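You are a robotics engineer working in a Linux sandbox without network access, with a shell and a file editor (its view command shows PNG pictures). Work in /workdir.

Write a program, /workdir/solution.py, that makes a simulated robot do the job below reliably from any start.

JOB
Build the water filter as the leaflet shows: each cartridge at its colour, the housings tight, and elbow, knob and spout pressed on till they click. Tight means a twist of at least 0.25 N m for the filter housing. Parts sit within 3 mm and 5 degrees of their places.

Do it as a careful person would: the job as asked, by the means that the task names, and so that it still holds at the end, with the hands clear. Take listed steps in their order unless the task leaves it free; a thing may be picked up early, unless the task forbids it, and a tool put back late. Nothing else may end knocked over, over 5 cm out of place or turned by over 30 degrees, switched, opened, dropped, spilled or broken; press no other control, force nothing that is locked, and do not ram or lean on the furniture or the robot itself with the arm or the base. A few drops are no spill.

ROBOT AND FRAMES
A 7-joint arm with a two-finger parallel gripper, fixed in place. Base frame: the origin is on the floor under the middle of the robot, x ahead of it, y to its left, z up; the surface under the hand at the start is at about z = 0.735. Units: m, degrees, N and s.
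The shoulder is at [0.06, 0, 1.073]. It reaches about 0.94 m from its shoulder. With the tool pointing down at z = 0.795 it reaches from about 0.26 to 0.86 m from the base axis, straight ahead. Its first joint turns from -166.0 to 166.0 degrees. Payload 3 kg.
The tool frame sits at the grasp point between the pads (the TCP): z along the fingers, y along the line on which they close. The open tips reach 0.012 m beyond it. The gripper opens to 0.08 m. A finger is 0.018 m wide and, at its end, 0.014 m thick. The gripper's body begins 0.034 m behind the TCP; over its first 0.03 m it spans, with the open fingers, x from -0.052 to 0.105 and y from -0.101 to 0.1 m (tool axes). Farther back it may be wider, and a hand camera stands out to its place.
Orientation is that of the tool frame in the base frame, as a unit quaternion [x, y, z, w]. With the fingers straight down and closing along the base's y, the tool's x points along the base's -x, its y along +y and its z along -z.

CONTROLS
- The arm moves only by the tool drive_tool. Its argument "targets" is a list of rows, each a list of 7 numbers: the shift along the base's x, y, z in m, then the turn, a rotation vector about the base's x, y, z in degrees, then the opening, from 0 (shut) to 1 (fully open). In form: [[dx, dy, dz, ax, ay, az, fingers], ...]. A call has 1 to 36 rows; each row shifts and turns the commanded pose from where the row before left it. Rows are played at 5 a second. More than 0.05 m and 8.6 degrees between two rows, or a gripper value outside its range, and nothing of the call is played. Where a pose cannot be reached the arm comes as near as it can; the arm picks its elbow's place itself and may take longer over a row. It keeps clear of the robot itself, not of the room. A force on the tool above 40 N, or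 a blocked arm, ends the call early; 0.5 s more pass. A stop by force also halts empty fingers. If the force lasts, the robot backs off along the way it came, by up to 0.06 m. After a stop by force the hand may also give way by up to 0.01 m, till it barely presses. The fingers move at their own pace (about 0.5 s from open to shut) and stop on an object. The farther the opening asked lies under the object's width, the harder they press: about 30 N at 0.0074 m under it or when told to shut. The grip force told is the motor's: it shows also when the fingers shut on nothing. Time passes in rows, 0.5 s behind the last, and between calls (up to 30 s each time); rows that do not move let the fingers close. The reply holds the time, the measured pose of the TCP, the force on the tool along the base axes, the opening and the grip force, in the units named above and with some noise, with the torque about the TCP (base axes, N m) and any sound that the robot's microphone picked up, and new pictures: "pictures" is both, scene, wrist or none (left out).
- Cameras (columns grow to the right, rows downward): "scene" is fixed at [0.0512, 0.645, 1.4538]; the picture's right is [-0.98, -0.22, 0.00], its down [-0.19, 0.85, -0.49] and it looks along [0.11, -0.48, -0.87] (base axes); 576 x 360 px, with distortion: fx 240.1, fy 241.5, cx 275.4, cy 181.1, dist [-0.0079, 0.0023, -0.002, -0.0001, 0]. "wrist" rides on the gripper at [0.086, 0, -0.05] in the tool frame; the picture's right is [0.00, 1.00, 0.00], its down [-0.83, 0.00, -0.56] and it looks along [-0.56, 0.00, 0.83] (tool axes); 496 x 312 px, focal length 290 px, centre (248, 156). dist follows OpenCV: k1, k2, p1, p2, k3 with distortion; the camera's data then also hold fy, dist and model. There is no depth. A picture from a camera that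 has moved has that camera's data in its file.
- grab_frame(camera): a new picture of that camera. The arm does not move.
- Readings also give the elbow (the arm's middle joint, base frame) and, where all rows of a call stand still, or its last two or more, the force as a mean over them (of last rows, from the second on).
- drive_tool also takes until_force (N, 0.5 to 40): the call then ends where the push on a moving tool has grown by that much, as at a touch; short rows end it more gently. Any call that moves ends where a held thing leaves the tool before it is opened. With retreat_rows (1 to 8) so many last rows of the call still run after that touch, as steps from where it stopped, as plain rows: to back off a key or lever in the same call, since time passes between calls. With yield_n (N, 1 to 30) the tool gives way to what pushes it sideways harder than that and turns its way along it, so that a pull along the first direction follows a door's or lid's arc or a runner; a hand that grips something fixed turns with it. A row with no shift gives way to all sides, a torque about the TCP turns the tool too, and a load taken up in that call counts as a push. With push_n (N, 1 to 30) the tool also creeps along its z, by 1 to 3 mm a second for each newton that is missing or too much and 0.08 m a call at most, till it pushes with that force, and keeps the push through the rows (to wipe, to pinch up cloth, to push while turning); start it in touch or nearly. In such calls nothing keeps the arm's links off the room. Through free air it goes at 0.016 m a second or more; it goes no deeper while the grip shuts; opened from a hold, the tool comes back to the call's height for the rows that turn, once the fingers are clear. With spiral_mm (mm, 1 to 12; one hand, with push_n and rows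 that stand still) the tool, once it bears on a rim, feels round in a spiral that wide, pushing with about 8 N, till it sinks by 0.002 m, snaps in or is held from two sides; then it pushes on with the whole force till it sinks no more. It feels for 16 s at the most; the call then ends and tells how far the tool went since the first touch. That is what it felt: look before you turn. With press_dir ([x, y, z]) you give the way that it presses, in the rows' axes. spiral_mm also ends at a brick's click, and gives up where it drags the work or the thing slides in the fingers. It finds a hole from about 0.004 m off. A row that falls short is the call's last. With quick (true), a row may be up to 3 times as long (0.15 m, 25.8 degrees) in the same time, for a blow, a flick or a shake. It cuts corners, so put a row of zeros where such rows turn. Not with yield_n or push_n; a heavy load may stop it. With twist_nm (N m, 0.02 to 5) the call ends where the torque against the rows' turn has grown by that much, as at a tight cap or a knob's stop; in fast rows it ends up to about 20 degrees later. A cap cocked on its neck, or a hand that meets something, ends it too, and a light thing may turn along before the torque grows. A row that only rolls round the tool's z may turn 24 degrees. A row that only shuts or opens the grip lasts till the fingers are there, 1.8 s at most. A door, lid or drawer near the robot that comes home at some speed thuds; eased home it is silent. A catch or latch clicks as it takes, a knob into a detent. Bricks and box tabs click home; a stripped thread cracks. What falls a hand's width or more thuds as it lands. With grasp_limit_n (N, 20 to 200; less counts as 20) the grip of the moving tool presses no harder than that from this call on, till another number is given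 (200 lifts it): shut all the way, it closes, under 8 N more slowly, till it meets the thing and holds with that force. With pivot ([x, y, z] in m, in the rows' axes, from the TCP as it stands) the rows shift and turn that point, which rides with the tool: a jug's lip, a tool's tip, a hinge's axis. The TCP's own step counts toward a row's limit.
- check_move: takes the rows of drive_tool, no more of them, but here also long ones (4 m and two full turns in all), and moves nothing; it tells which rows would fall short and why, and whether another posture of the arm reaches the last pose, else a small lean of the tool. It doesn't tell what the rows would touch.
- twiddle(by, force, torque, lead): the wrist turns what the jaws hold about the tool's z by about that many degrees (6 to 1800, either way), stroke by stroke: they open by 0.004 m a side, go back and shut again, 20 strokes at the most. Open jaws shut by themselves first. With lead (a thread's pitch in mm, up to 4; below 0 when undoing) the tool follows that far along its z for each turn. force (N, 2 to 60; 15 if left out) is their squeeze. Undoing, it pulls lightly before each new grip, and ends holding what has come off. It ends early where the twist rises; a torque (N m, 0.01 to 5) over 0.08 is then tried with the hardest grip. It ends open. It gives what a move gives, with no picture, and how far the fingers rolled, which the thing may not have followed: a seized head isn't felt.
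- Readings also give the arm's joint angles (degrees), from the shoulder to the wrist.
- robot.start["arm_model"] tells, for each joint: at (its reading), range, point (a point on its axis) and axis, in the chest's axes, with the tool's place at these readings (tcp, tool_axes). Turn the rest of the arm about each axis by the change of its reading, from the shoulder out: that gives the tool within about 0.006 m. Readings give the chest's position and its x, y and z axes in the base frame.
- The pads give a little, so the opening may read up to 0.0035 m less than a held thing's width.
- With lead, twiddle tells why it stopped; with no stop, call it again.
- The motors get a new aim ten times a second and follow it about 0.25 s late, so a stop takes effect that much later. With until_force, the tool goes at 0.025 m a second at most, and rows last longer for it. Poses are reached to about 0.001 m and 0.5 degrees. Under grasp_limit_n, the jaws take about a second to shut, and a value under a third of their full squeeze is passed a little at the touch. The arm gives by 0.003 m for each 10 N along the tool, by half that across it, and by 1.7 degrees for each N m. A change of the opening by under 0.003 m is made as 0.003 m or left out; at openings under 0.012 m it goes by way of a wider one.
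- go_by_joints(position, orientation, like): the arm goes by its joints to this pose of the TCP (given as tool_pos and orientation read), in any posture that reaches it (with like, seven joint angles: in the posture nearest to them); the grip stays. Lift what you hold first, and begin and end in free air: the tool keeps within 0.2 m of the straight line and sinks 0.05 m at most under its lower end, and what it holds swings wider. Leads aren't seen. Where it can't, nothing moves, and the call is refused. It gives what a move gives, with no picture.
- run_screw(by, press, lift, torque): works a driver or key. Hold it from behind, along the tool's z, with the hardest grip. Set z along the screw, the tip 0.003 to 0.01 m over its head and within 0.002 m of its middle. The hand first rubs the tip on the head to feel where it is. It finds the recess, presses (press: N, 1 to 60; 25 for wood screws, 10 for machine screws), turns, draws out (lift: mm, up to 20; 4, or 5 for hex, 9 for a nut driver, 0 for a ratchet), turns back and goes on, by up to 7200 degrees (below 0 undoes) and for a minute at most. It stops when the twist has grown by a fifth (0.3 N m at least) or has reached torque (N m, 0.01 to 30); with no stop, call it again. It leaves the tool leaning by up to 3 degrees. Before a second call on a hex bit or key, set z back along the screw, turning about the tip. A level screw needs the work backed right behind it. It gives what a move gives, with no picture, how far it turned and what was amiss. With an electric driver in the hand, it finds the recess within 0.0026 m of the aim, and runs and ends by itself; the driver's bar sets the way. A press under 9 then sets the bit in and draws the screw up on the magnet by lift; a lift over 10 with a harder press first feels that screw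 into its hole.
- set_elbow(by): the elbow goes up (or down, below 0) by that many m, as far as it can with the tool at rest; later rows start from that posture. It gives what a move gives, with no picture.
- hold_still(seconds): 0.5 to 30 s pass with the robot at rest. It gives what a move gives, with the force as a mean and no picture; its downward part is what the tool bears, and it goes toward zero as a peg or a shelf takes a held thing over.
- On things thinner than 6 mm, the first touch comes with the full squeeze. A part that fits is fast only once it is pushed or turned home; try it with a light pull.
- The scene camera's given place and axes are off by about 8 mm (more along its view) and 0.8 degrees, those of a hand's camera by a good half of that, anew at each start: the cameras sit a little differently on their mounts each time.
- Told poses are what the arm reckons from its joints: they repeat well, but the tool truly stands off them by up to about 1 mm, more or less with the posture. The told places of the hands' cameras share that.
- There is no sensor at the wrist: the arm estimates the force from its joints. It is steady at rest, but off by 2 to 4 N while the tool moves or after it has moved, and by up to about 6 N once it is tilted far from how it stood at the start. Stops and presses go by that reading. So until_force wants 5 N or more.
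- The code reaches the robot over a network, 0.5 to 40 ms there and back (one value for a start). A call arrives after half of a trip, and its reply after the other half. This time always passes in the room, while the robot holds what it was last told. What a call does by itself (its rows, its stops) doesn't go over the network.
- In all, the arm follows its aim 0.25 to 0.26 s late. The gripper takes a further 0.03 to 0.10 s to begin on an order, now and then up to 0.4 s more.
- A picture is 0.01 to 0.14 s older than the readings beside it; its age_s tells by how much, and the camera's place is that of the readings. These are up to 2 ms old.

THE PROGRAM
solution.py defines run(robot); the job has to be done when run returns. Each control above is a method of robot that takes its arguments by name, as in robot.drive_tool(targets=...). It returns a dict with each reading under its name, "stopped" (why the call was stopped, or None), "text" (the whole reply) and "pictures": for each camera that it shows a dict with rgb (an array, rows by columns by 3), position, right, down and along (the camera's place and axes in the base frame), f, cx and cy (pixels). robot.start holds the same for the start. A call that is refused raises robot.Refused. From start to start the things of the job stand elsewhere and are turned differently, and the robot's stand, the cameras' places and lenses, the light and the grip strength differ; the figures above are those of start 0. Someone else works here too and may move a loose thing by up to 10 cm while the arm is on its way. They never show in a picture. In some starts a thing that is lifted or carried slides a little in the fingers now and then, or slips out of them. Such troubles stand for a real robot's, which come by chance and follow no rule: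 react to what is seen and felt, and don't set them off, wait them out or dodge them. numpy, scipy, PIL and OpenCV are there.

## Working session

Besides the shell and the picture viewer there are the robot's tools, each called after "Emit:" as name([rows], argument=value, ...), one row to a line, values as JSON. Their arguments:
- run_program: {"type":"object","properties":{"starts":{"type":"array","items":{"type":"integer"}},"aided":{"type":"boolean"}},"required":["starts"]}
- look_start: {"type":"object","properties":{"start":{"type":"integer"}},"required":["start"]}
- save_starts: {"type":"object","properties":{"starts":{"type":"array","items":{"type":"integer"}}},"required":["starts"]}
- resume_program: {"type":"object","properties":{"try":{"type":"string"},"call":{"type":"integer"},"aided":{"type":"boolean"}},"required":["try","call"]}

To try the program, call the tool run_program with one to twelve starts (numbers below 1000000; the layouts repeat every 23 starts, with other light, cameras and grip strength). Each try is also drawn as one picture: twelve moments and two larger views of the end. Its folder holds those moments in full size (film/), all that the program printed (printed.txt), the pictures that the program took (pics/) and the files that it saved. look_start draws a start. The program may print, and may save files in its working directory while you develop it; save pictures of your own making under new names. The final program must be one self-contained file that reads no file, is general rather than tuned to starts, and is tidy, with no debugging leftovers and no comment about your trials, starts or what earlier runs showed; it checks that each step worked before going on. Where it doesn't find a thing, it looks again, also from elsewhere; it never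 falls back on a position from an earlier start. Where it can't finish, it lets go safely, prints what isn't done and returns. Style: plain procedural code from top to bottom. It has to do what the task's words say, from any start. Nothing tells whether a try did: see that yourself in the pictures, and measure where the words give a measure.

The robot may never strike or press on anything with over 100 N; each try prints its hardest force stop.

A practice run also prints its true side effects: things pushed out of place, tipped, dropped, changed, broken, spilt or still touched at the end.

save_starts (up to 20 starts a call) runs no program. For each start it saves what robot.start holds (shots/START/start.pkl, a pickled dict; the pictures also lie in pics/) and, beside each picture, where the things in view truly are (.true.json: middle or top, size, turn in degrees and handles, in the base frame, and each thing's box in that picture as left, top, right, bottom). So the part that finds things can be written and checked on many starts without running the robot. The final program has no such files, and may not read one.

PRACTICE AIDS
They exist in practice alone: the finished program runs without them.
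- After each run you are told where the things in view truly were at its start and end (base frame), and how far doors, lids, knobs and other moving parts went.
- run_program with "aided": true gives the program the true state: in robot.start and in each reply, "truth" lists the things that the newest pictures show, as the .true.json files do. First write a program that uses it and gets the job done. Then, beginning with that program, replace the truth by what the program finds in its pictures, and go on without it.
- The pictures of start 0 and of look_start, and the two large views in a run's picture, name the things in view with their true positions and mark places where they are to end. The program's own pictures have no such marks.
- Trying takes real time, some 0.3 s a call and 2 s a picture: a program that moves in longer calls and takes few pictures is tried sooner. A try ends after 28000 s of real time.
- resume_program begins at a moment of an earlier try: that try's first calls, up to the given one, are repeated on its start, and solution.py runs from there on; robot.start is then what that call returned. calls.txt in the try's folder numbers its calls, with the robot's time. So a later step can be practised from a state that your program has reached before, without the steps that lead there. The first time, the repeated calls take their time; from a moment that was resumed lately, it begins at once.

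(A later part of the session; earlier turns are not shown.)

View /workdir/v/a.png

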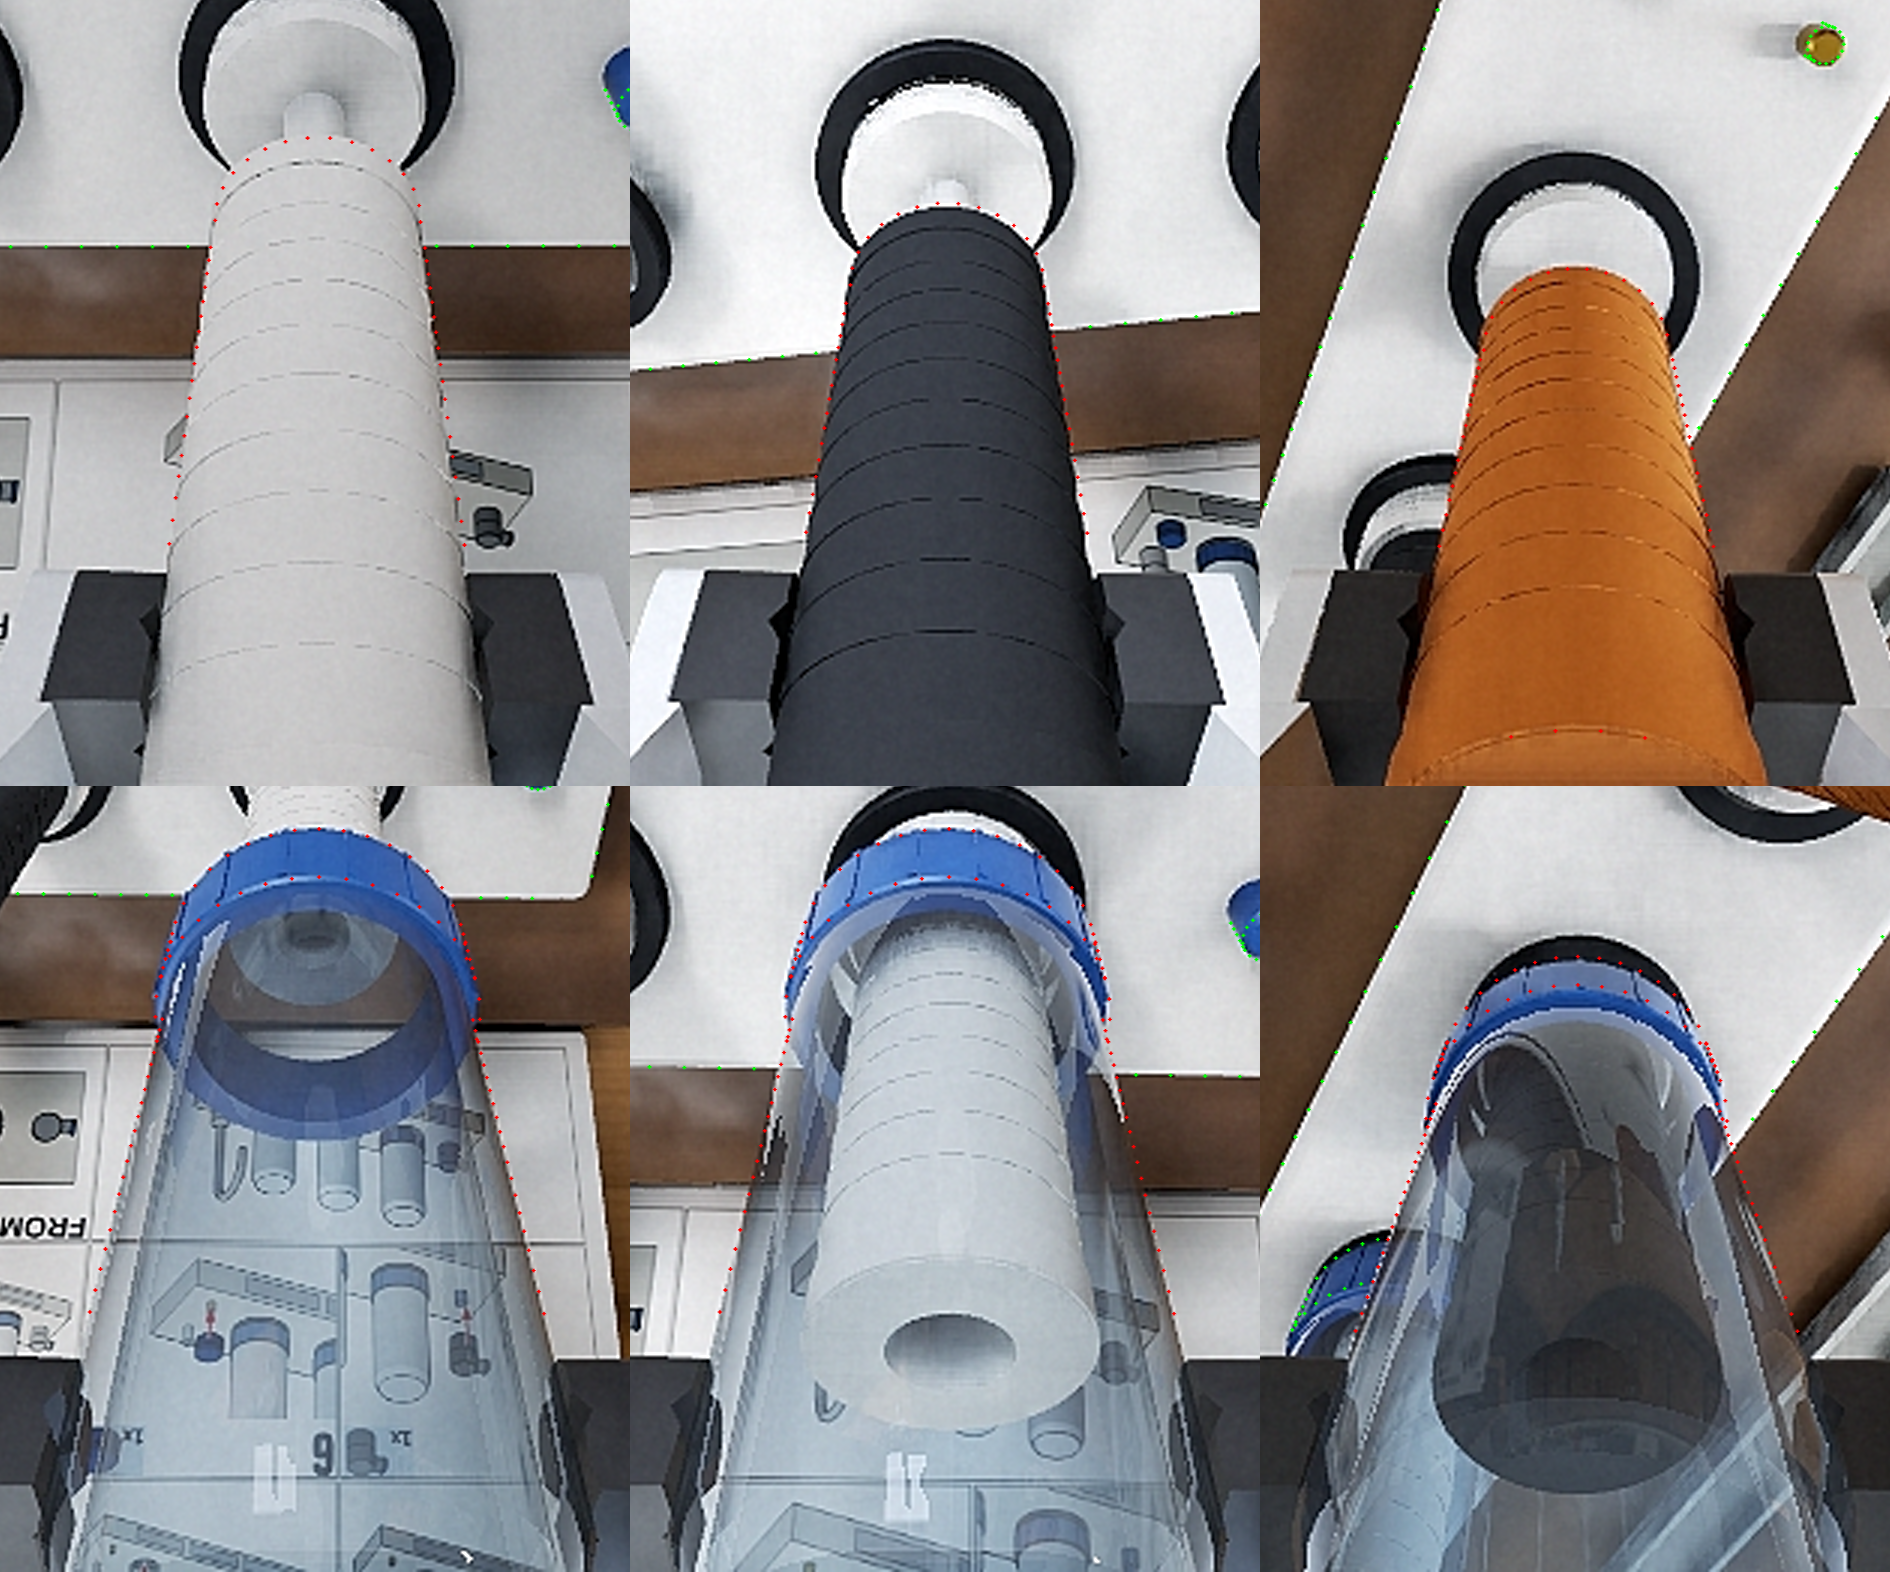

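```bash
cd /workdir && wc -l src/*.py && cat build.sh && cat src/10_frames.py src/20_parts.py src/30_arm.py
```

```text
   72 src/10_frames.py
   82 src/20_parts.py
  110 src/30_arm.py
  115 src/40_motion.py
  199 src/50_pictures.py
  215 src/60_finding.py
  151 src/65_looking.py
  153 src/70_planning.py
  116 src/80_handling.py
  154 src/85_fitting.py
   80 src/90_run.py
   55 src/dev.py
   31 src/exp_survey.py
 1533 total
#!/bin/bash
cd /workdir
case $1 in
 final) cat src/[0-9]*.py | grep -v '# DEBUG' > solution.py;;
 dev) cat src/[0-9]*.py src/dev.py > solution.py;;
 resume) (cat src/[0-9]*.py src/dev.py; echo "RESUME = ('/workdir/runs/$2', $3)") > solution.py;;
 *) cat "$@" src/dev.py > solution.py;;
esac
python3 -m py_compile solution.py
"""Builds the water filter: seals, cartridges, housings, elbow, knob and spout, in that order.

Lengths are in millimetres and angles in degrees. A pose is a 4 x 4 matrix in the robot's base
frame; a part's own frame sits in the middle of its foot, with z along its axis.
"""
from functools import partial

import cv2
import numpy as np
from scipy.spatial.transform import Rotation

# ---------------------------------------------------------------------------- poses

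UP = np.array([0.0, 0.0, 1.0])
DOWN = np.diag([-1.0, 1.0, -1.0, 1.0])


def unit(v):
    return v / (np.linalg.norm(v, axis=-1, keepdims=True) + 1e-12)


def wrap(angle):
    return (angle + 180) % 360 - 180


def shift(x=0.0, y=0.0, z=0.0):
    offset = np.stack(np.broadcast_arrays(x, y, z), -1)
    pose = np.tile(np.eye(4), offset.shape[:-1] + (1, 1))
    pose[..., :3, 3] = offset
    return pose


def turn(x=0.0, y=0.0, z=0.0):
    vector = np.stack(np.broadcast_arrays(x, y, z), -1).astype(float)
    pose = np.tile(np.eye(4), vector.shape[:-1] + (1, 1))
    matrices = Rotation.from_rotvec(vector.reshape(-1, 3), degrees=True).as_matrix()
    pose[..., :3, :3] = matrices.reshape(vector.shape[:-1] + (3, 3))
    return pose


def inverse(pose):
    return np.linalg.inv(pose)


def carry(pose, points):
    """Points given in the frame of a pose (or of many poses), in the frame outside it."""
    points = np.asarray(points, float)
    if points.ndim == 1:
        return pose[..., :3, :3] @ points + pose[..., :3, 3]
    return points @ np.swapaxes(pose[..., :3, :3], -1, -2) + pose[..., None, :3, 3]


def heading(vector):
    return np.degrees(np.arctan2(vector[..., 1], vector[..., 0]))


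def angle_between(a, b):
    return np.degrees(np.arccos(np.clip(np.sum(unit(a) * unit(b), -1), -1, 1)))


def step_between(a, b):
    """Shift and rotation vector, along the base's axes, that lead from one pose to another."""
    rotation = Rotation.from_matrix(b[:3, :3] @ a[:3, :3].T)
    return b[:3, 3] - a[:3, 3], rotation.as_rotvec(degrees=True)


def grid(*axes):
    return [values.ravel() for values in np.meshgrid(*axes, indexing='ij')]


SPINS = turn(z=np.arange(0, 360, 7.5))

# ---------------------------------------------------------------------------- the things

TABLE = 735.0
BOARD = 747.0
SLAB = 34.0
BOSS_TOP = 52.0
BOSSES = (-90.0, 0.0, 90.0)


def tube(start, end, radius, colour, bore=0.0, edges='sides foot top'):
    """A cylinder; edges names those of its outlines that show well in a picture."""
    start, end = np.array(start, float), np.array(end, float)
    swing = unit(np.cross(UP, end - start)) * angle_between(UP, end - start)
    return {'pose': shift(*(start + end) / 2) @ turn(*swing), 'half': (radius, np.linalg.norm(end - start) / 2),
            'bore': bore, 'colour': colour, 'edges': edges}


def post(x, y, low, high, radius, colour, **details):
    return tube((x, y, low), (x, y, high), radius, colour, **details)


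def block(middle, half, colour, rounding=0.0):
    return {'pose': shift(*middle), 'half': half, 'rounding': rounding, 'colour': colour, 'edges': 'outline'}


def spout_shape():
    arc = [(0, -35 + 35 * np.cos(a), 130 + 35 * np.sin(a)) for a in np.radians(np.arange(0, 180, 20))]
    line = [(0, 0, 38)] + arc + [(0, -70, 130), (0, -70, 111)]
    return [post(0, 0, 0, 30, 12.5, 'chrome', edges='sides foot')] + [
        tube(a, b, 5, 'chrome', edges='sides') for a, b in zip(line, line[1:])]


SHAPES = {
    'board': [block((0, 0, -6), (360, 165, 6), 'walnut')],
    'leaflet': [dict(block((0, 0, 0), (225, 6, 156), 'print'), pose=shift(0, 255, 120) @ turn(x=-30))],
    'base': [block((0, 0, 17), (185, 50, 17), 'white', rounding=5),
             post(-157, 0, SLAB, 47, 6, 'blue', edges='sides top'),
             post(157, -27, SLAB, 44, 3.7, 'brass', edges='sides top'),
             post(157, 24, SLAB, 52, 5, 'chrome', edges=''),
             *[post(x, 0, SLAB, BOSS_TOP, 21, 'white', edges='') for x in BOSSES],
             *[post(x, 0, BOSS_TOP, 72, 5.7, 'white', edges='') for x in BOSSES]],
    'rest': [block((0, 0, 6), (125, 16, 6), 'white')],
    'stand': [block((0, 0, 6), (45, 45, 6), 'pine'), post(0, 0, 12, 31, 4, 'pine', edges='')],
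    'seal': [post(0, 0, 0, 6, 27.5, 'black', bore=22.5, edges='foot top bore')],
    'sediment': [post(0, 0, 0, 97.5, 17.3, 'white', bore=7.5, edges='sides foot top bore')],
    'carbon': [post(0, 0, 0, 97.5, 17.3, 'black', bore=7.5)],
    'mineral': [post(0, 0, 0, 97.5, 17.3, 'orange', bore=7.5, edges='sides foot top bore')],
    'housing': [post(0, 0, 0, 19.3, 28.8, 'blue', bore=23),
                post(0, 0, 19.3, 112, 26.8, 'clear', edges='sides'),
                post(0, 0, 112, 121, 22, 'clear', edges='')],
    'elbow': [post(0, 0, 0, 31, 13, 'grey'),
              tube((-20.2, 0, 23.6), (-12, 0, 23.6), 6.5, 'grey', edges='sides'),
              tube((-23.9, 0, 23.6), (-20.2, 0, 23.6), 7, 'blue')],
    'knob': [post(0, 0, 0, 14, 13, 'blue', edges='sides foot'), post(0, 0, 14, 17, 13.5, 'blue', edges='top')],
    'spout': spout_shape(),
}
CARTRIDGES = ('sediment', 'carbon', 'mineral')
LENGTHS = {'seal': 6, 'housing': 121, 'elbow': 31, 'knob': 19, 'spout': 170, **dict.fromkeys(CARTRIDGES, 97.5)}
CORE_HEIGHTS = {'base': 30, 'rest': 6, 'stand': 10, 'housing': 28, 'knob': 10, 'elbow': 13, 'spout': 9}


def new_thing(kind, pose):
    return {'kind': kind, 'shape': SHAPES[kind], 'pose': pose, 'score': 0.0}


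def solids_of(things):
    return [dict(piece, pose=thing['pose'] @ piece['pose']) for thing in things for piece in thing['shape']]


def things_but(job, *left_out):
    return [thing for thing in job['things'] if all(thing is not other for other in left_out)]


def middle_of(thing):
    return carry(thing['pose'], UP * LENGTHS.get(thing['kind'], SLAB) / 2)


def obstacles(job, *left_out):
    table = block((700, 0, TABLE - 100), (3000, 3000, 100), 'pine')
    return [table] + solids_of(things_but(job, job['held'], *left_out))


# ---------------------------------------------------------------------------- the arm

SHOULDER = np.array([60.0, 0.0, 1073.0])
UPPER_ARM, FOREARM, WRIST_OFFSET, TOOL_LENGTH = 326.6, 392.8, 88.0, 207.0
CAMERA_PITCH = 55.75
CAMERA_MOUNT = shift(86, 0, -50) @ turn(y=CAMERA_PITCH - 90) @ turn(z=90)


def posture(tools):
    """Wrist, elbow, spare reach and the three wrist angles of the arm with its elbow up."""
    along = tools[..., :3, 2]
    flange = tools[..., :3, 3] - TOOL_LENGTH * along
    wrist = flange
    for _ in range(5):
        line = wrist - SHOULDER
        length = np.linalg.norm(line, axis=-1, keepdims=True)
        line = line / length
        above = unit(UP - line[..., 2:] * line)
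        dip = np.arccos(np.clip((length ** 2 + FOREARM ** 2 - UPPER_ARM ** 2) / (2 * length * FOREARM), -1, 1))
        elbow = wrist - FOREARM * (np.cos(dip) * line - np.sin(dip) * above)
        dip = np.maximum(dip, 0.1) + np.radians(12.1)
        forward = np.cos(dip) * line - np.sin(dip) * above
        side = unit(forward - np.sum(forward * along, -1, keepdims=True) * along)
        wrist = flange - WRIST_OFFSET * side
    under = -np.sin(dip) * line - np.cos(dip) * above
    roll = np.degrees(np.arctan2(np.sum(tools[..., :3, 1] * side, -1), -np.sum(tools[..., :3, 0] * side, -1)))
    return {'wrist': wrist, 'elbow': elbow,
            'spare': UPPER_ARM + FOREARM - np.linalg.norm(wrist - SHOULDER, axis=-1),
            'swing': angle_between(along - np.sum(along * forward, -1, keepdims=True) * forward, under),
            'bend': angle_between(forward, along),
            'roll': wrap(roll + 45) - 45}


def strain(tools):
    """Zero for an easy posture, rising to one at the limits of the arm and above one beyond them."""
    arm = posture(tools)
    limits = [(45 - arm['spare']) / 40, (arm['spare'] - 370) / 60, (arm['swing'] - 60) / 45,
              (45 - arm['bend']) / 27, (arm['bend'] - 125) / 25, (np.abs(arm['roll'] + 45) - 100) / 57]
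    return np.maximum(np.max(limits, 0), 0)


def polar(tool):
    """A tool pose as bearing, radius, height, yaw and the two parts of its tilt."""
    offset = tool[:3, 3] - SHOULDER
    bearing = heading(offset)
    local = turn(z=-bearing) @ tool @ DOWN
    tilt = unit(np.cross(UP, local[:3, 2])) * angle_between(UP, local[:3, 2])
    yaw = heading((turn(*-tilt) @ local)[:3, 0])
    roll = posture(tool)['roll']
    return np.array([bearing, np.hypot(*offset[:2]), tool[2, 3], wrap(yaw + roll) - roll, tilt[0], tilt[1]])


def from_polar(values):
    bearing, radius, height, yaw, tilt_x, tilt_y = np.asarray(values).T
    return shift(SHOULDER[0]) @ turn(z=bearing) @ shift(radius, 0, height) @ turn(tilt_x, tilt_y) @ turn(z=yaw) @ DOWN


def box_points(xs, ys, zs):
    """Points on the faces of a box, given the values to sample along each axis."""
    points = np.stack(grid(xs, ys, zs), 1)
    return points[((points == points.min(0)) | (points == points.max(0))).any(1)]


def finger_points(opening):
    outline = [(0, 12), (7, 12), (14, 12), (0, 3), (15, 3), (0, -8), (17, -8), (21, -20), (27, -33)]
    return np.array([(x, side * (opening / 2 + y), z) for x in (-9, 0, 9) for side in (-1, 1) for y, z in outline])


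def body_points():
    across = np.linspace(-100, 100, 17)
    palm = [(x, y, z) for x, z in ((0, -34), (11, -34), (-11, -34), (22, -35), (-22, -35), (32, -46), (-32, -46))
            for y in across]
    shell = box_points((-32, 0, 32), across[::2], (-64, -85, -105))
    plug = box_points((-52, -42), (-30, -15, 0, 15, 30), (-45, -62, -80, -100))
    camera = [(x, y, z) for x, z in ((45, -56), (58, -60), (72, -62), (86, -57), (99, -50), (104, -58), (110, -66),
                                     (100, -80), (88, -95)) for y in (-22, -11, 0, 11, 22)]
    angle, depth = grid(np.radians(np.arange(0, 360, 30)), (-125, -150, -180, -215, -250))
    flange = np.stack([58 * np.cos(angle), 58 * np.sin(angle), depth], 1)
    return np.vstack([palm, shell, plug, camera, flange])


BODY_POINTS = body_points()


def gaps(points, solids):
    """Distance from each point to the nearest solid, negative inside one."""
    flat = points.reshape(-1, 3).astype(np.float32)
    nearest = np.full(len(flat), 1000.0, np.float32)
    for solid in solids:
        pose, half = solid['pose'], solid['half']
        local = np.abs((flat - pose[:3, 3].astype(np.float32)) @ pose[:3, :3].astype(np.float32))
        if len(half) == 2:
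            out = [np.hypot(local[:, 0], local[:, 1]) - half[0], local[:, 2] - half[1]]
        else:
            out = [local[:, k] - half[k] for k in range(3)]
        distance = np.sqrt(sum(np.maximum(v, 0) ** 2 for v in out)) + np.minimum(np.maximum.reduce(out), 0)
        np.minimum(nearest, distance, out=nearest, casting='unsafe')
    return nearest.reshape(points.shape[:-1])


def clearance(tools, solids, points):
    """For each tool pose, the least gap that the given points of the hand and the arm leave to the solids."""
    arm = posture(tools)
    links = arm['wrist'][:, None] + np.linspace(0, 1, 6)[:, None] * (arm['elbow'] - arm['wrist'])[:, None]
    middle = tools[:, :3, 3].mean(0)
    spread = np.linalg.norm(tools[:, :3, 3] - middle, axis=1).max() + 320
    near = [solid for solid in solids if gaps(middle, [solid]) < spread]
    return np.minimum(gaps(carry(tools, points), near).min(1), gaps(links, solids).min(1) - 75)
```

```bash
cd /workdir && cat src/40_motion.py src/50_pictures.py
```

```text
# ---------------------------------------------------------------------------- moving


def tool_pose(job):
    pose = shift(*(1000 * np.array(job['reply']['tool_pos'])))
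    pose[:3, :3] = Rotation.from_quat(job['reply']['orientation']).as_matrix()
    return pose


def drive(job, steps, **options):
    """Plays steps of (shift, turn) with the present opening; tells why the arm stopped early, if it did."""
    rows = [[*map(float, np.divide(move, 1000)), *map(float, rotation), job['opening'] / 80] for move, rotation in steps]
    for first in range(0, len(rows), 36):
        job['reply'] = job['robot'].drive_tool(targets=rows[first:first + 36], **options)
        job['sounds'] += str(job['reply'].get('heard') or '')
        if job['held']:
            job['held']['pose'] = tool_pose(job) @ job['grip']
        if job['reply']['stopped']:
            break
    return job['reply']['stopped']


def pause(job, rows=1, **options):
    return drive(job, [(np.zeros(3), np.zeros(3))] * rows, **options)


def set_opening(job, opening):
    """Moves the fingers and tells how far apart they have come to rest."""
    job['opening'] = float(np.clip(opening, 0, 80))
    pause(job)
    return 1000 * job['reply']['gripper_width']


def move_straight(job, goal, pace=30.0, **options):
    move, rotation = step_between(tool_pose(job), goal)
    count = int(max(np.ceil(np.linalg.norm(move) / pace), np.ceil(np.linalg.norm(rotation) / 7), 1))
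    return drive(job, [(move / count, rotation / count)] * count, **options)


def settle(job, goal):
    """Takes out what is left between the tool and a pose that it has nearly reached."""
    for _ in range(3):
        move, rotation = step_between(tool_pose(job), goal)
        if np.linalg.norm(move) < 0.3 and np.linalg.norm(rotation) < 0.25:
            break
        if move_straight(job, goal):
            break
    move, rotation = step_between(tool_pose(job), goal)
    return np.linalg.norm(move) < 1.5 and np.linalg.norm(rotation) < 1.5


def route(start, goal, height):
    """Tool poses that rise to a height, swing over and come down, drawn in where the arm is too short."""
    corners = np.array([polar(start), polar(start), polar(goal), polar(goal)])
    corners[1:3, 2] = np.maximum(corners[1:3, 2], height)
    lengths = np.abs(np.diff(corners, axis=0) / [np.degrees(1 / corners[:, 1].max()), 1, 1, 0.3, 0.25, 0.25]).max(1)
    marks = np.r_[0, np.cumsum(lengths + 1e-6)]
    samples = np.linspace(0, marks[-1], int(marks[-1] / 5) + 2)
    values = np.stack([np.interp(samples, marks, column) for column in corners.T], 1)
    for _ in range(4):
        values[1:-1, 1] -= np.maximum(4 - posture(from_polar(values[1:-1]))['spare'], 0) if len(values) > 2 else 0
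    return from_polar(values)


def steps_along(path, pace):
    """Cuts a path into rows that start and end gently."""
    moves = np.linalg.norm(np.diff(path[:, :3, 3], axis=0), axis=1)
    turns = Rotation.from_matrix(path[1:, :3, :3] @ path[:-1, :3, :3].transpose(0, 2, 1)).magnitude()
    marks = np.r_[0, np.cumsum(np.maximum(moves / pace, np.degrees(turns) / 6) + 1e-9)]
    sizes = np.r_[0.5, np.ones(int(marks[-1])), 0.5]
    picks = np.searchsorted(marks, np.cumsum(sizes)[:-1] / sizes.sum() * marks[-1])
    poses = path[np.r_[0, picks, len(path) - 1]]
    return [step_between(a, b) for a, b in zip(poses, poses[1:])]


def hand_points(job):
    """Points, in the tool's frame, on the hand and on what it holds."""
    points = [BODY_POINTS, finger_points(1000 * job['reply']['gripper_width'])]
    if job['held']:
        points += [carry(job['grip'], skin(piece, 0)) for piece in job['held']['shape']]
    return np.vstack(points)


def lost_hold(job):
    """Whether the part that was held has left the fingers."""
    if not job['held']:
        return False
    if job['held']['kind'] == 'seal':
        return job['reply']['gripper_force'] < 0.5
    return 1000 * job['reply']['gripper_width'] < job['width'] - 5


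def travel(job, goal):
    """Takes the tool and what it holds to a pose in free air, over everything in between."""
    solids, points = obstacles(job), hand_points(job)
    for _ in range(3):
        options = []
        for height in (0, *range(810, 1200, 25)):
            path = route(tool_pose(job), goal, height)
            probed = path[np.r_[0:len(path):2, -1]]
            room, plan = clearance(probed, solids, points), carry(probed, points[::7])[..., :2]
            wanted = [room[end] - 2 + 0.3 * np.linalg.norm(plan - plan[end], axis=2).max(1) for end in (0, -1)]
            options.append((np.min(room - np.minimum(np.minimum(*wanted), 22)), room, path))
            if options[-1][0] >= 0:
                break
        _, room, path = max(options, key=lambda option: option[0])
        if room.min() < min(room[0] - 2, room[-1] - 2, 3):
            return False
        stopped = drive(job, steps_along(path, 28 if job['held'] else 38))
        if lost_hold(job):
            return False
        if not stopped and np.linalg.norm(tool_pose(job)[:3, 3] - goal[:3, 3]) < 10:
            return settle(job, goal)
    return False

# ---------------------------------------------------------------------------- pictures


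FINGER_EDGES = np.array([[(9, side * 49.1, z), (0, 0, 1)] for side in (-1, 1) for z in range(-4, 8)] +
                        [[(9, side * y, 9), (0, 1, 0)] for side in (-1, 1) for y in np.arange(41, 47, 0.5)],
                        float).transpose(1, 0, 2)


def read_picture(reply):
    """The wrist picture of a reply, the tool's pose, and a mask of the pixels that the fingers leave free."""
    picture = reply['pictures']['wrist']
    axes = np.eye(4)
    axes[:3, :3] = Rotation.from_matrix(np.array([picture[axis] for axis in ('right', 'down', 'along')]).T).as_matrix()
    tool = axes @ inverse(CAMERA_MOUNT)
    tool[:3, 3] = 1000 * np.array(reply['tool_pos'])
    rgb = np.asarray(picture['rgb'], np.float32) / 255
    view = {'rgb': rgb, 'tool': tool, 'focal': picture['f'], 'centre': np.array([picture['cx'], picture['cy']]) - 0.5,
            'free': np.ones(rgb.shape[:2], np.float32)}
    for side in (-1, 1):
        corners = box_points((-12, 12), side * (500 * reply['gripper_width'] + np.array([-5, 24])), (-20, 14))
        paint(view['free'], project(view, CAMERA_MOUNT, corners), 0)
    return view


def paint(image, pixels, value):
    cv2.fillConvexPoly(image, cv2.convexHull(np.round(np.clip(pixels, -2e4, 2e4)).astype(np.int32)), value)


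def camera_of(job, view):
    return view['tool'] @ job['mount']


def project(view, camera, points):
    local = (points - camera[:3, 3]) @ camera[:3, :3]
    return local[..., :2] / np.maximum(local[..., 2:], 1.0) * view['focal'] + view['centre']


def sample(image, pixels):
    """Values of an image between its pixels; zero outside it."""
    flat = pixels.reshape(-1, 2)
    rows = np.resize(flat, (len(flat) // 1000 + 1, 1000, 2)).astype(np.float32)
    values = cv2.remap(image, rows, None, cv2.INTER_LINEAR).reshape((-1,) + image.shape[2:])
    return values[:len(flat)].reshape(pixels.shape[:-1] + image.shape[2:])


def slab_span(origin, directions, half):
    directions = np.where(np.abs(directions) < 1e-9, 1e-9, directions)
    a, b = (-half - origin) / directions, (half - origin) / directions
    return np.minimum(a, b), np.maximum(a, b)


def round_span(origin, directions, radius):
    a, b = np.sum(directions ** 2, 1) + 1e-12, directions @ origin
    square = b * b - a * (origin @ origin - radius ** 2)
    root = np.sqrt(np.maximum(square, 0))
    return np.where(square > 0, (-b - root) / a, np.inf), np.where(square > 0, (-b + root) / a, -np.inf)


def hidden(eye, points, solids, swell):
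    """Which points lie behind one of the solids, each taken larger by swell."""
    behind = np.zeros(len(points), bool)
    for solid in solids:
        origin = (eye - solid['pose'][:3, 3]) @ solid['pose'][:3, :3]
        directions = (points - eye) @ solid['pose'][:3, :3]
        half = np.array(solid['half']) + swell - solid.get('rounding', 0) / 3
        if len(half) == 3:
            enter, leave = slab_span(origin, directions, half)
            enter, leave = enter.max(1), leave.min(1)
        else:
            enter, leave = slab_span(origin[2], directions[:, 2], half[1])
            first, last = round_span(origin[:2], directions[:, :2], half[0])
            enter, leave = np.maximum(enter, first), np.minimum(leave, last)
            if solid['bore']:
                first, last = round_span(origin[:2], directions[:, :2], solid['bore'] - swell)
                enter = np.where((first <= enter) & (last > enter), last, enter)
        behind |= (enter < leave) & (enter < 1) & (leave > 0)
    return behind


def outline(solid, eye):
    """Points on the edges that a solid shows to an eye, and the way in which each edge runs."""
    eye = carry(inverse(solid['pose']), eye)
    points, runs = [np.zeros((0, 3))], [np.zeros((0, 3))]
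    if len(solid['half']) == 3:
        rounding, axes = solid['rounding'], np.eye(3)
        half = np.array(solid['half']) - rounding
        for k, a, b in zip(*grid(range(3), (-1, 1), (-1, 1))):
            faces = np.array([a * axes[k - 1], b * axes[k - 2]])
            corner = faces.sum(0) * half
            if half[k] > 8 and np.prod(faces @ (eye - corner) - rounding) < 0:
                out = unit(np.cross(axes[k], eye - corner))
                along = np.linspace(-0.92, 0.92, int(half[k] / 5) + 2)[:, None] * half[k] * axes[k]
                points.append(corner + rounding * out * np.sign(out @ faces.sum(0)) + along)
                runs.append(np.tile(axes[k], (len(along), 1)))
    else:
        radius, half = solid['half']
        if 'sides' in solid['edges'] and np.hypot(*eye[:2]) > 1.5 * radius:
            heights = np.linspace(-0.8, 0.8, int(half / 2) + 2) * half
            for sign in (-1, 1):
                angle = np.arctan2(eye[1], eye[0]) + sign * np.arccos(radius / np.hypot(*eye[:2]))
                points.append([radius * np.cos(angle), radius * np.sin(angle), 0] + heights[:, None] * UP)
                runs.append(np.tile(UP, (len(heights), 1)))
        for name, height in (('foot', -half), ('top', half)):
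            for rim in (radius, solid['bore'])[:1 + ('bore' in solid['edges'])] * (name in solid['edges']):
                angle = np.linspace(0, 2 * np.pi, int(rim) + 14, endpoint=False)
                points.append(np.c_[rim * np.cos(angle), rim * np.sin(angle), np.full(len(angle), height)])
                runs.append(np.c_[-np.sin(angle), np.cos(angle), 0 * angle])
    return carry(solid['pose'], np.vstack(points)), np.vstack(runs) @ solid['pose'][:3, :3].T


def visible_outline(thing, others, view, camera):
    own = solids_of([thing])
    points, runs = map(np.vstack, zip(*[outline(solid, camera[:3, 3]) for solid in own]))
    pixels = project(view, camera, points)
    inside = (np.abs(pixels - view['centre']) < view['centre'] - 4).all(1) & (sample(view['free'], pixels) > 0.99)
    points, runs = points[inside], runs[inside]
    if len(points):
        covers = [solid for solid in others if gaps(points[0] + np.linspace(0, 1, 8)[:, None] * (camera[:3, 3] - points[0]),
                                                    [solid]).min() < np.ptp(points, axis=0).sum() + 40]
        clear = ~hidden(camera[:3, 3], points, own, -0.3) & ~hidden(camera[:3, 3], points, covers, 1.0)
        points, runs = points[clear], runs[clear]
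    return points, runs


def find_edges(view, camera, points, runs, window):
    """Offset in pixels from each model edge to the picture's edge near it, its weight, and its gradient in space."""
    pixels = project(view, camera, points)
    normals = unit(project(view, camera, points + 0.1 * runs) - pixels)[:, ::-1] * [1, -1]
    offsets = np.arange(-window - 1, window + 1.01, 0.25)
    profile = sample(view['rgb'], pixels[:, None] + offsets[:, None] * normals[:, None])
    slope = np.linalg.norm(profile[:, 6:] - profile[:, :-6], axis=2)
    offsets = offsets[3:-3]
    peaks = (slope[:, 1:-1] >= slope[:, :-2]) & (slope[:, 1:-1] >= slope[:, 2:])
    best = np.argmax(peaks * slope[:, 1:-1] * np.exp(-0.5 * (offsets[1:-1] / window) ** 2), 1) + 1
    rows = np.arange(len(points))
    strength = slope[rows, best] * peaks[rows, best - 1]
    crest = np.maximum(slope - 0.7 * slope[rows, best, None], 0) * (np.abs(offsets - offsets[best, None]) < 1.1) + 1e-9
    local = (points - camera[:3, 3]) @ camera[:3, :3]
    gradient = np.c_[normals, -np.sum(normals * local[:, :2], 1) / local[:, 2]] * view['focal'] / local[:, 2:]
    return crest @ offsets / crest.sum(1), np.clip((strength - 0.025) / 0.08, 0, 1), gradient @ camera[:3, :3].T


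def leverage(frame, points, gradient):
    """How far edges move in the picture for a shift along, and a turn about, each axis of a frame."""
    turning = np.radians(np.cross(points - frame[:3, 3], gradient))
    return np.c_[gradient @ frame[:3, :3], turning @ frame[:3, :3]]


def nudge(values):
    return shift(*values[:3]) @ turn(*values[3:])


def fit(job, views, things, leeway, windows=(5, 3, 2, 1.5, 1.5), frames=None, fingers=None):
    """Moves things till their outlines lie on the pictures' edges.

    leeway tells how far each is expected to shift along and turn about the axes of its frame.
    Given a picture of the open fingers, it also moves the camera on its mount.
    Returns for each thing the share of its visible outline that has found an edge.
    """
    frames = frames or [shift(*solids_of([thing])[0]['pose'][:3, 3]) for thing in things]
    starts, mount = [thing['pose'] for thing in things], job['mount']
    mount_leeway = [1e-4] * 6 if fingers is None else [5, 5, 5, 0.6, 0.6, 0.6]
    stiffness = 1 / np.r_[np.tile(leeway, len(things)), mount_leeway] ** 2
    values = np.zeros(len(stiffness))
    for window in windows:
        blocks, owners = [], []
        for index, thing in enumerate(things):
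            others = solids_of([other for other in things_but(job, thing, job['held']) if other['kind'] != 'board'])
            for view in views:
                camera = camera_of(job, view)
                points, runs = visible_outline(thing, others, view, camera)
                if len(points) > 5:
                    offset, weight, gradient = find_edges(view, camera, points, runs, window)
                    rows = np.zeros((len(points), len(values)))
                    rows[:, 6 * index:6 * index + 6] = leverage(frames[index] @ shift(*values[6 * index:][:3]), points, gradient)
                    rows[:, -6:] = -leverage(camera, points, gradient)
                    blocks.append(np.c_[rows, offset, weight])
                    owners += [index] * len(points)
        if not blocks:
            return [0.0] * len(things)
        if fingers is not None and window <= 5:
            offset, weight, gradient = find_edges(fingers, job['mount'], *FINGER_EDGES, window)
            blocks.append(np.c_[np.zeros((len(offset), len(values) - 6)), -leverage(job['mount'], FINGER_EDGES[0], gradient),
                                offset, 4 * weight])
            owners += [-1] * len(offset)
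        table = np.vstack(blocks)
        rows, offset, weight = table[:, :-2], table[:, -2], table[:, -1]
        step = np.zeros(len(values))
        for _ in range(8):
            trust = weight / (1 + ((offset - rows @ step) / (window / 3)) ** 2)
            step = np.linalg.solve(rows.T * trust @ rows + np.diag(stiffness), rows.T @ (trust * offset) - stiffness * values)
        values += step
        job['mount'] = mount @ nudge(values[-6:])
        for index, thing in enumerate(things):
            thing['pose'] = frames[index] @ nudge(values[6 * index:][:6]) @ inverse(frames[index]) @ starts[index]
    found = (np.abs(offset - rows @ step) < 0.9) & (weight > 0.2)
    return [found[np.array(owners) == index].sum() / max(owners.count(index), 20) for index in range(len(things))]
```

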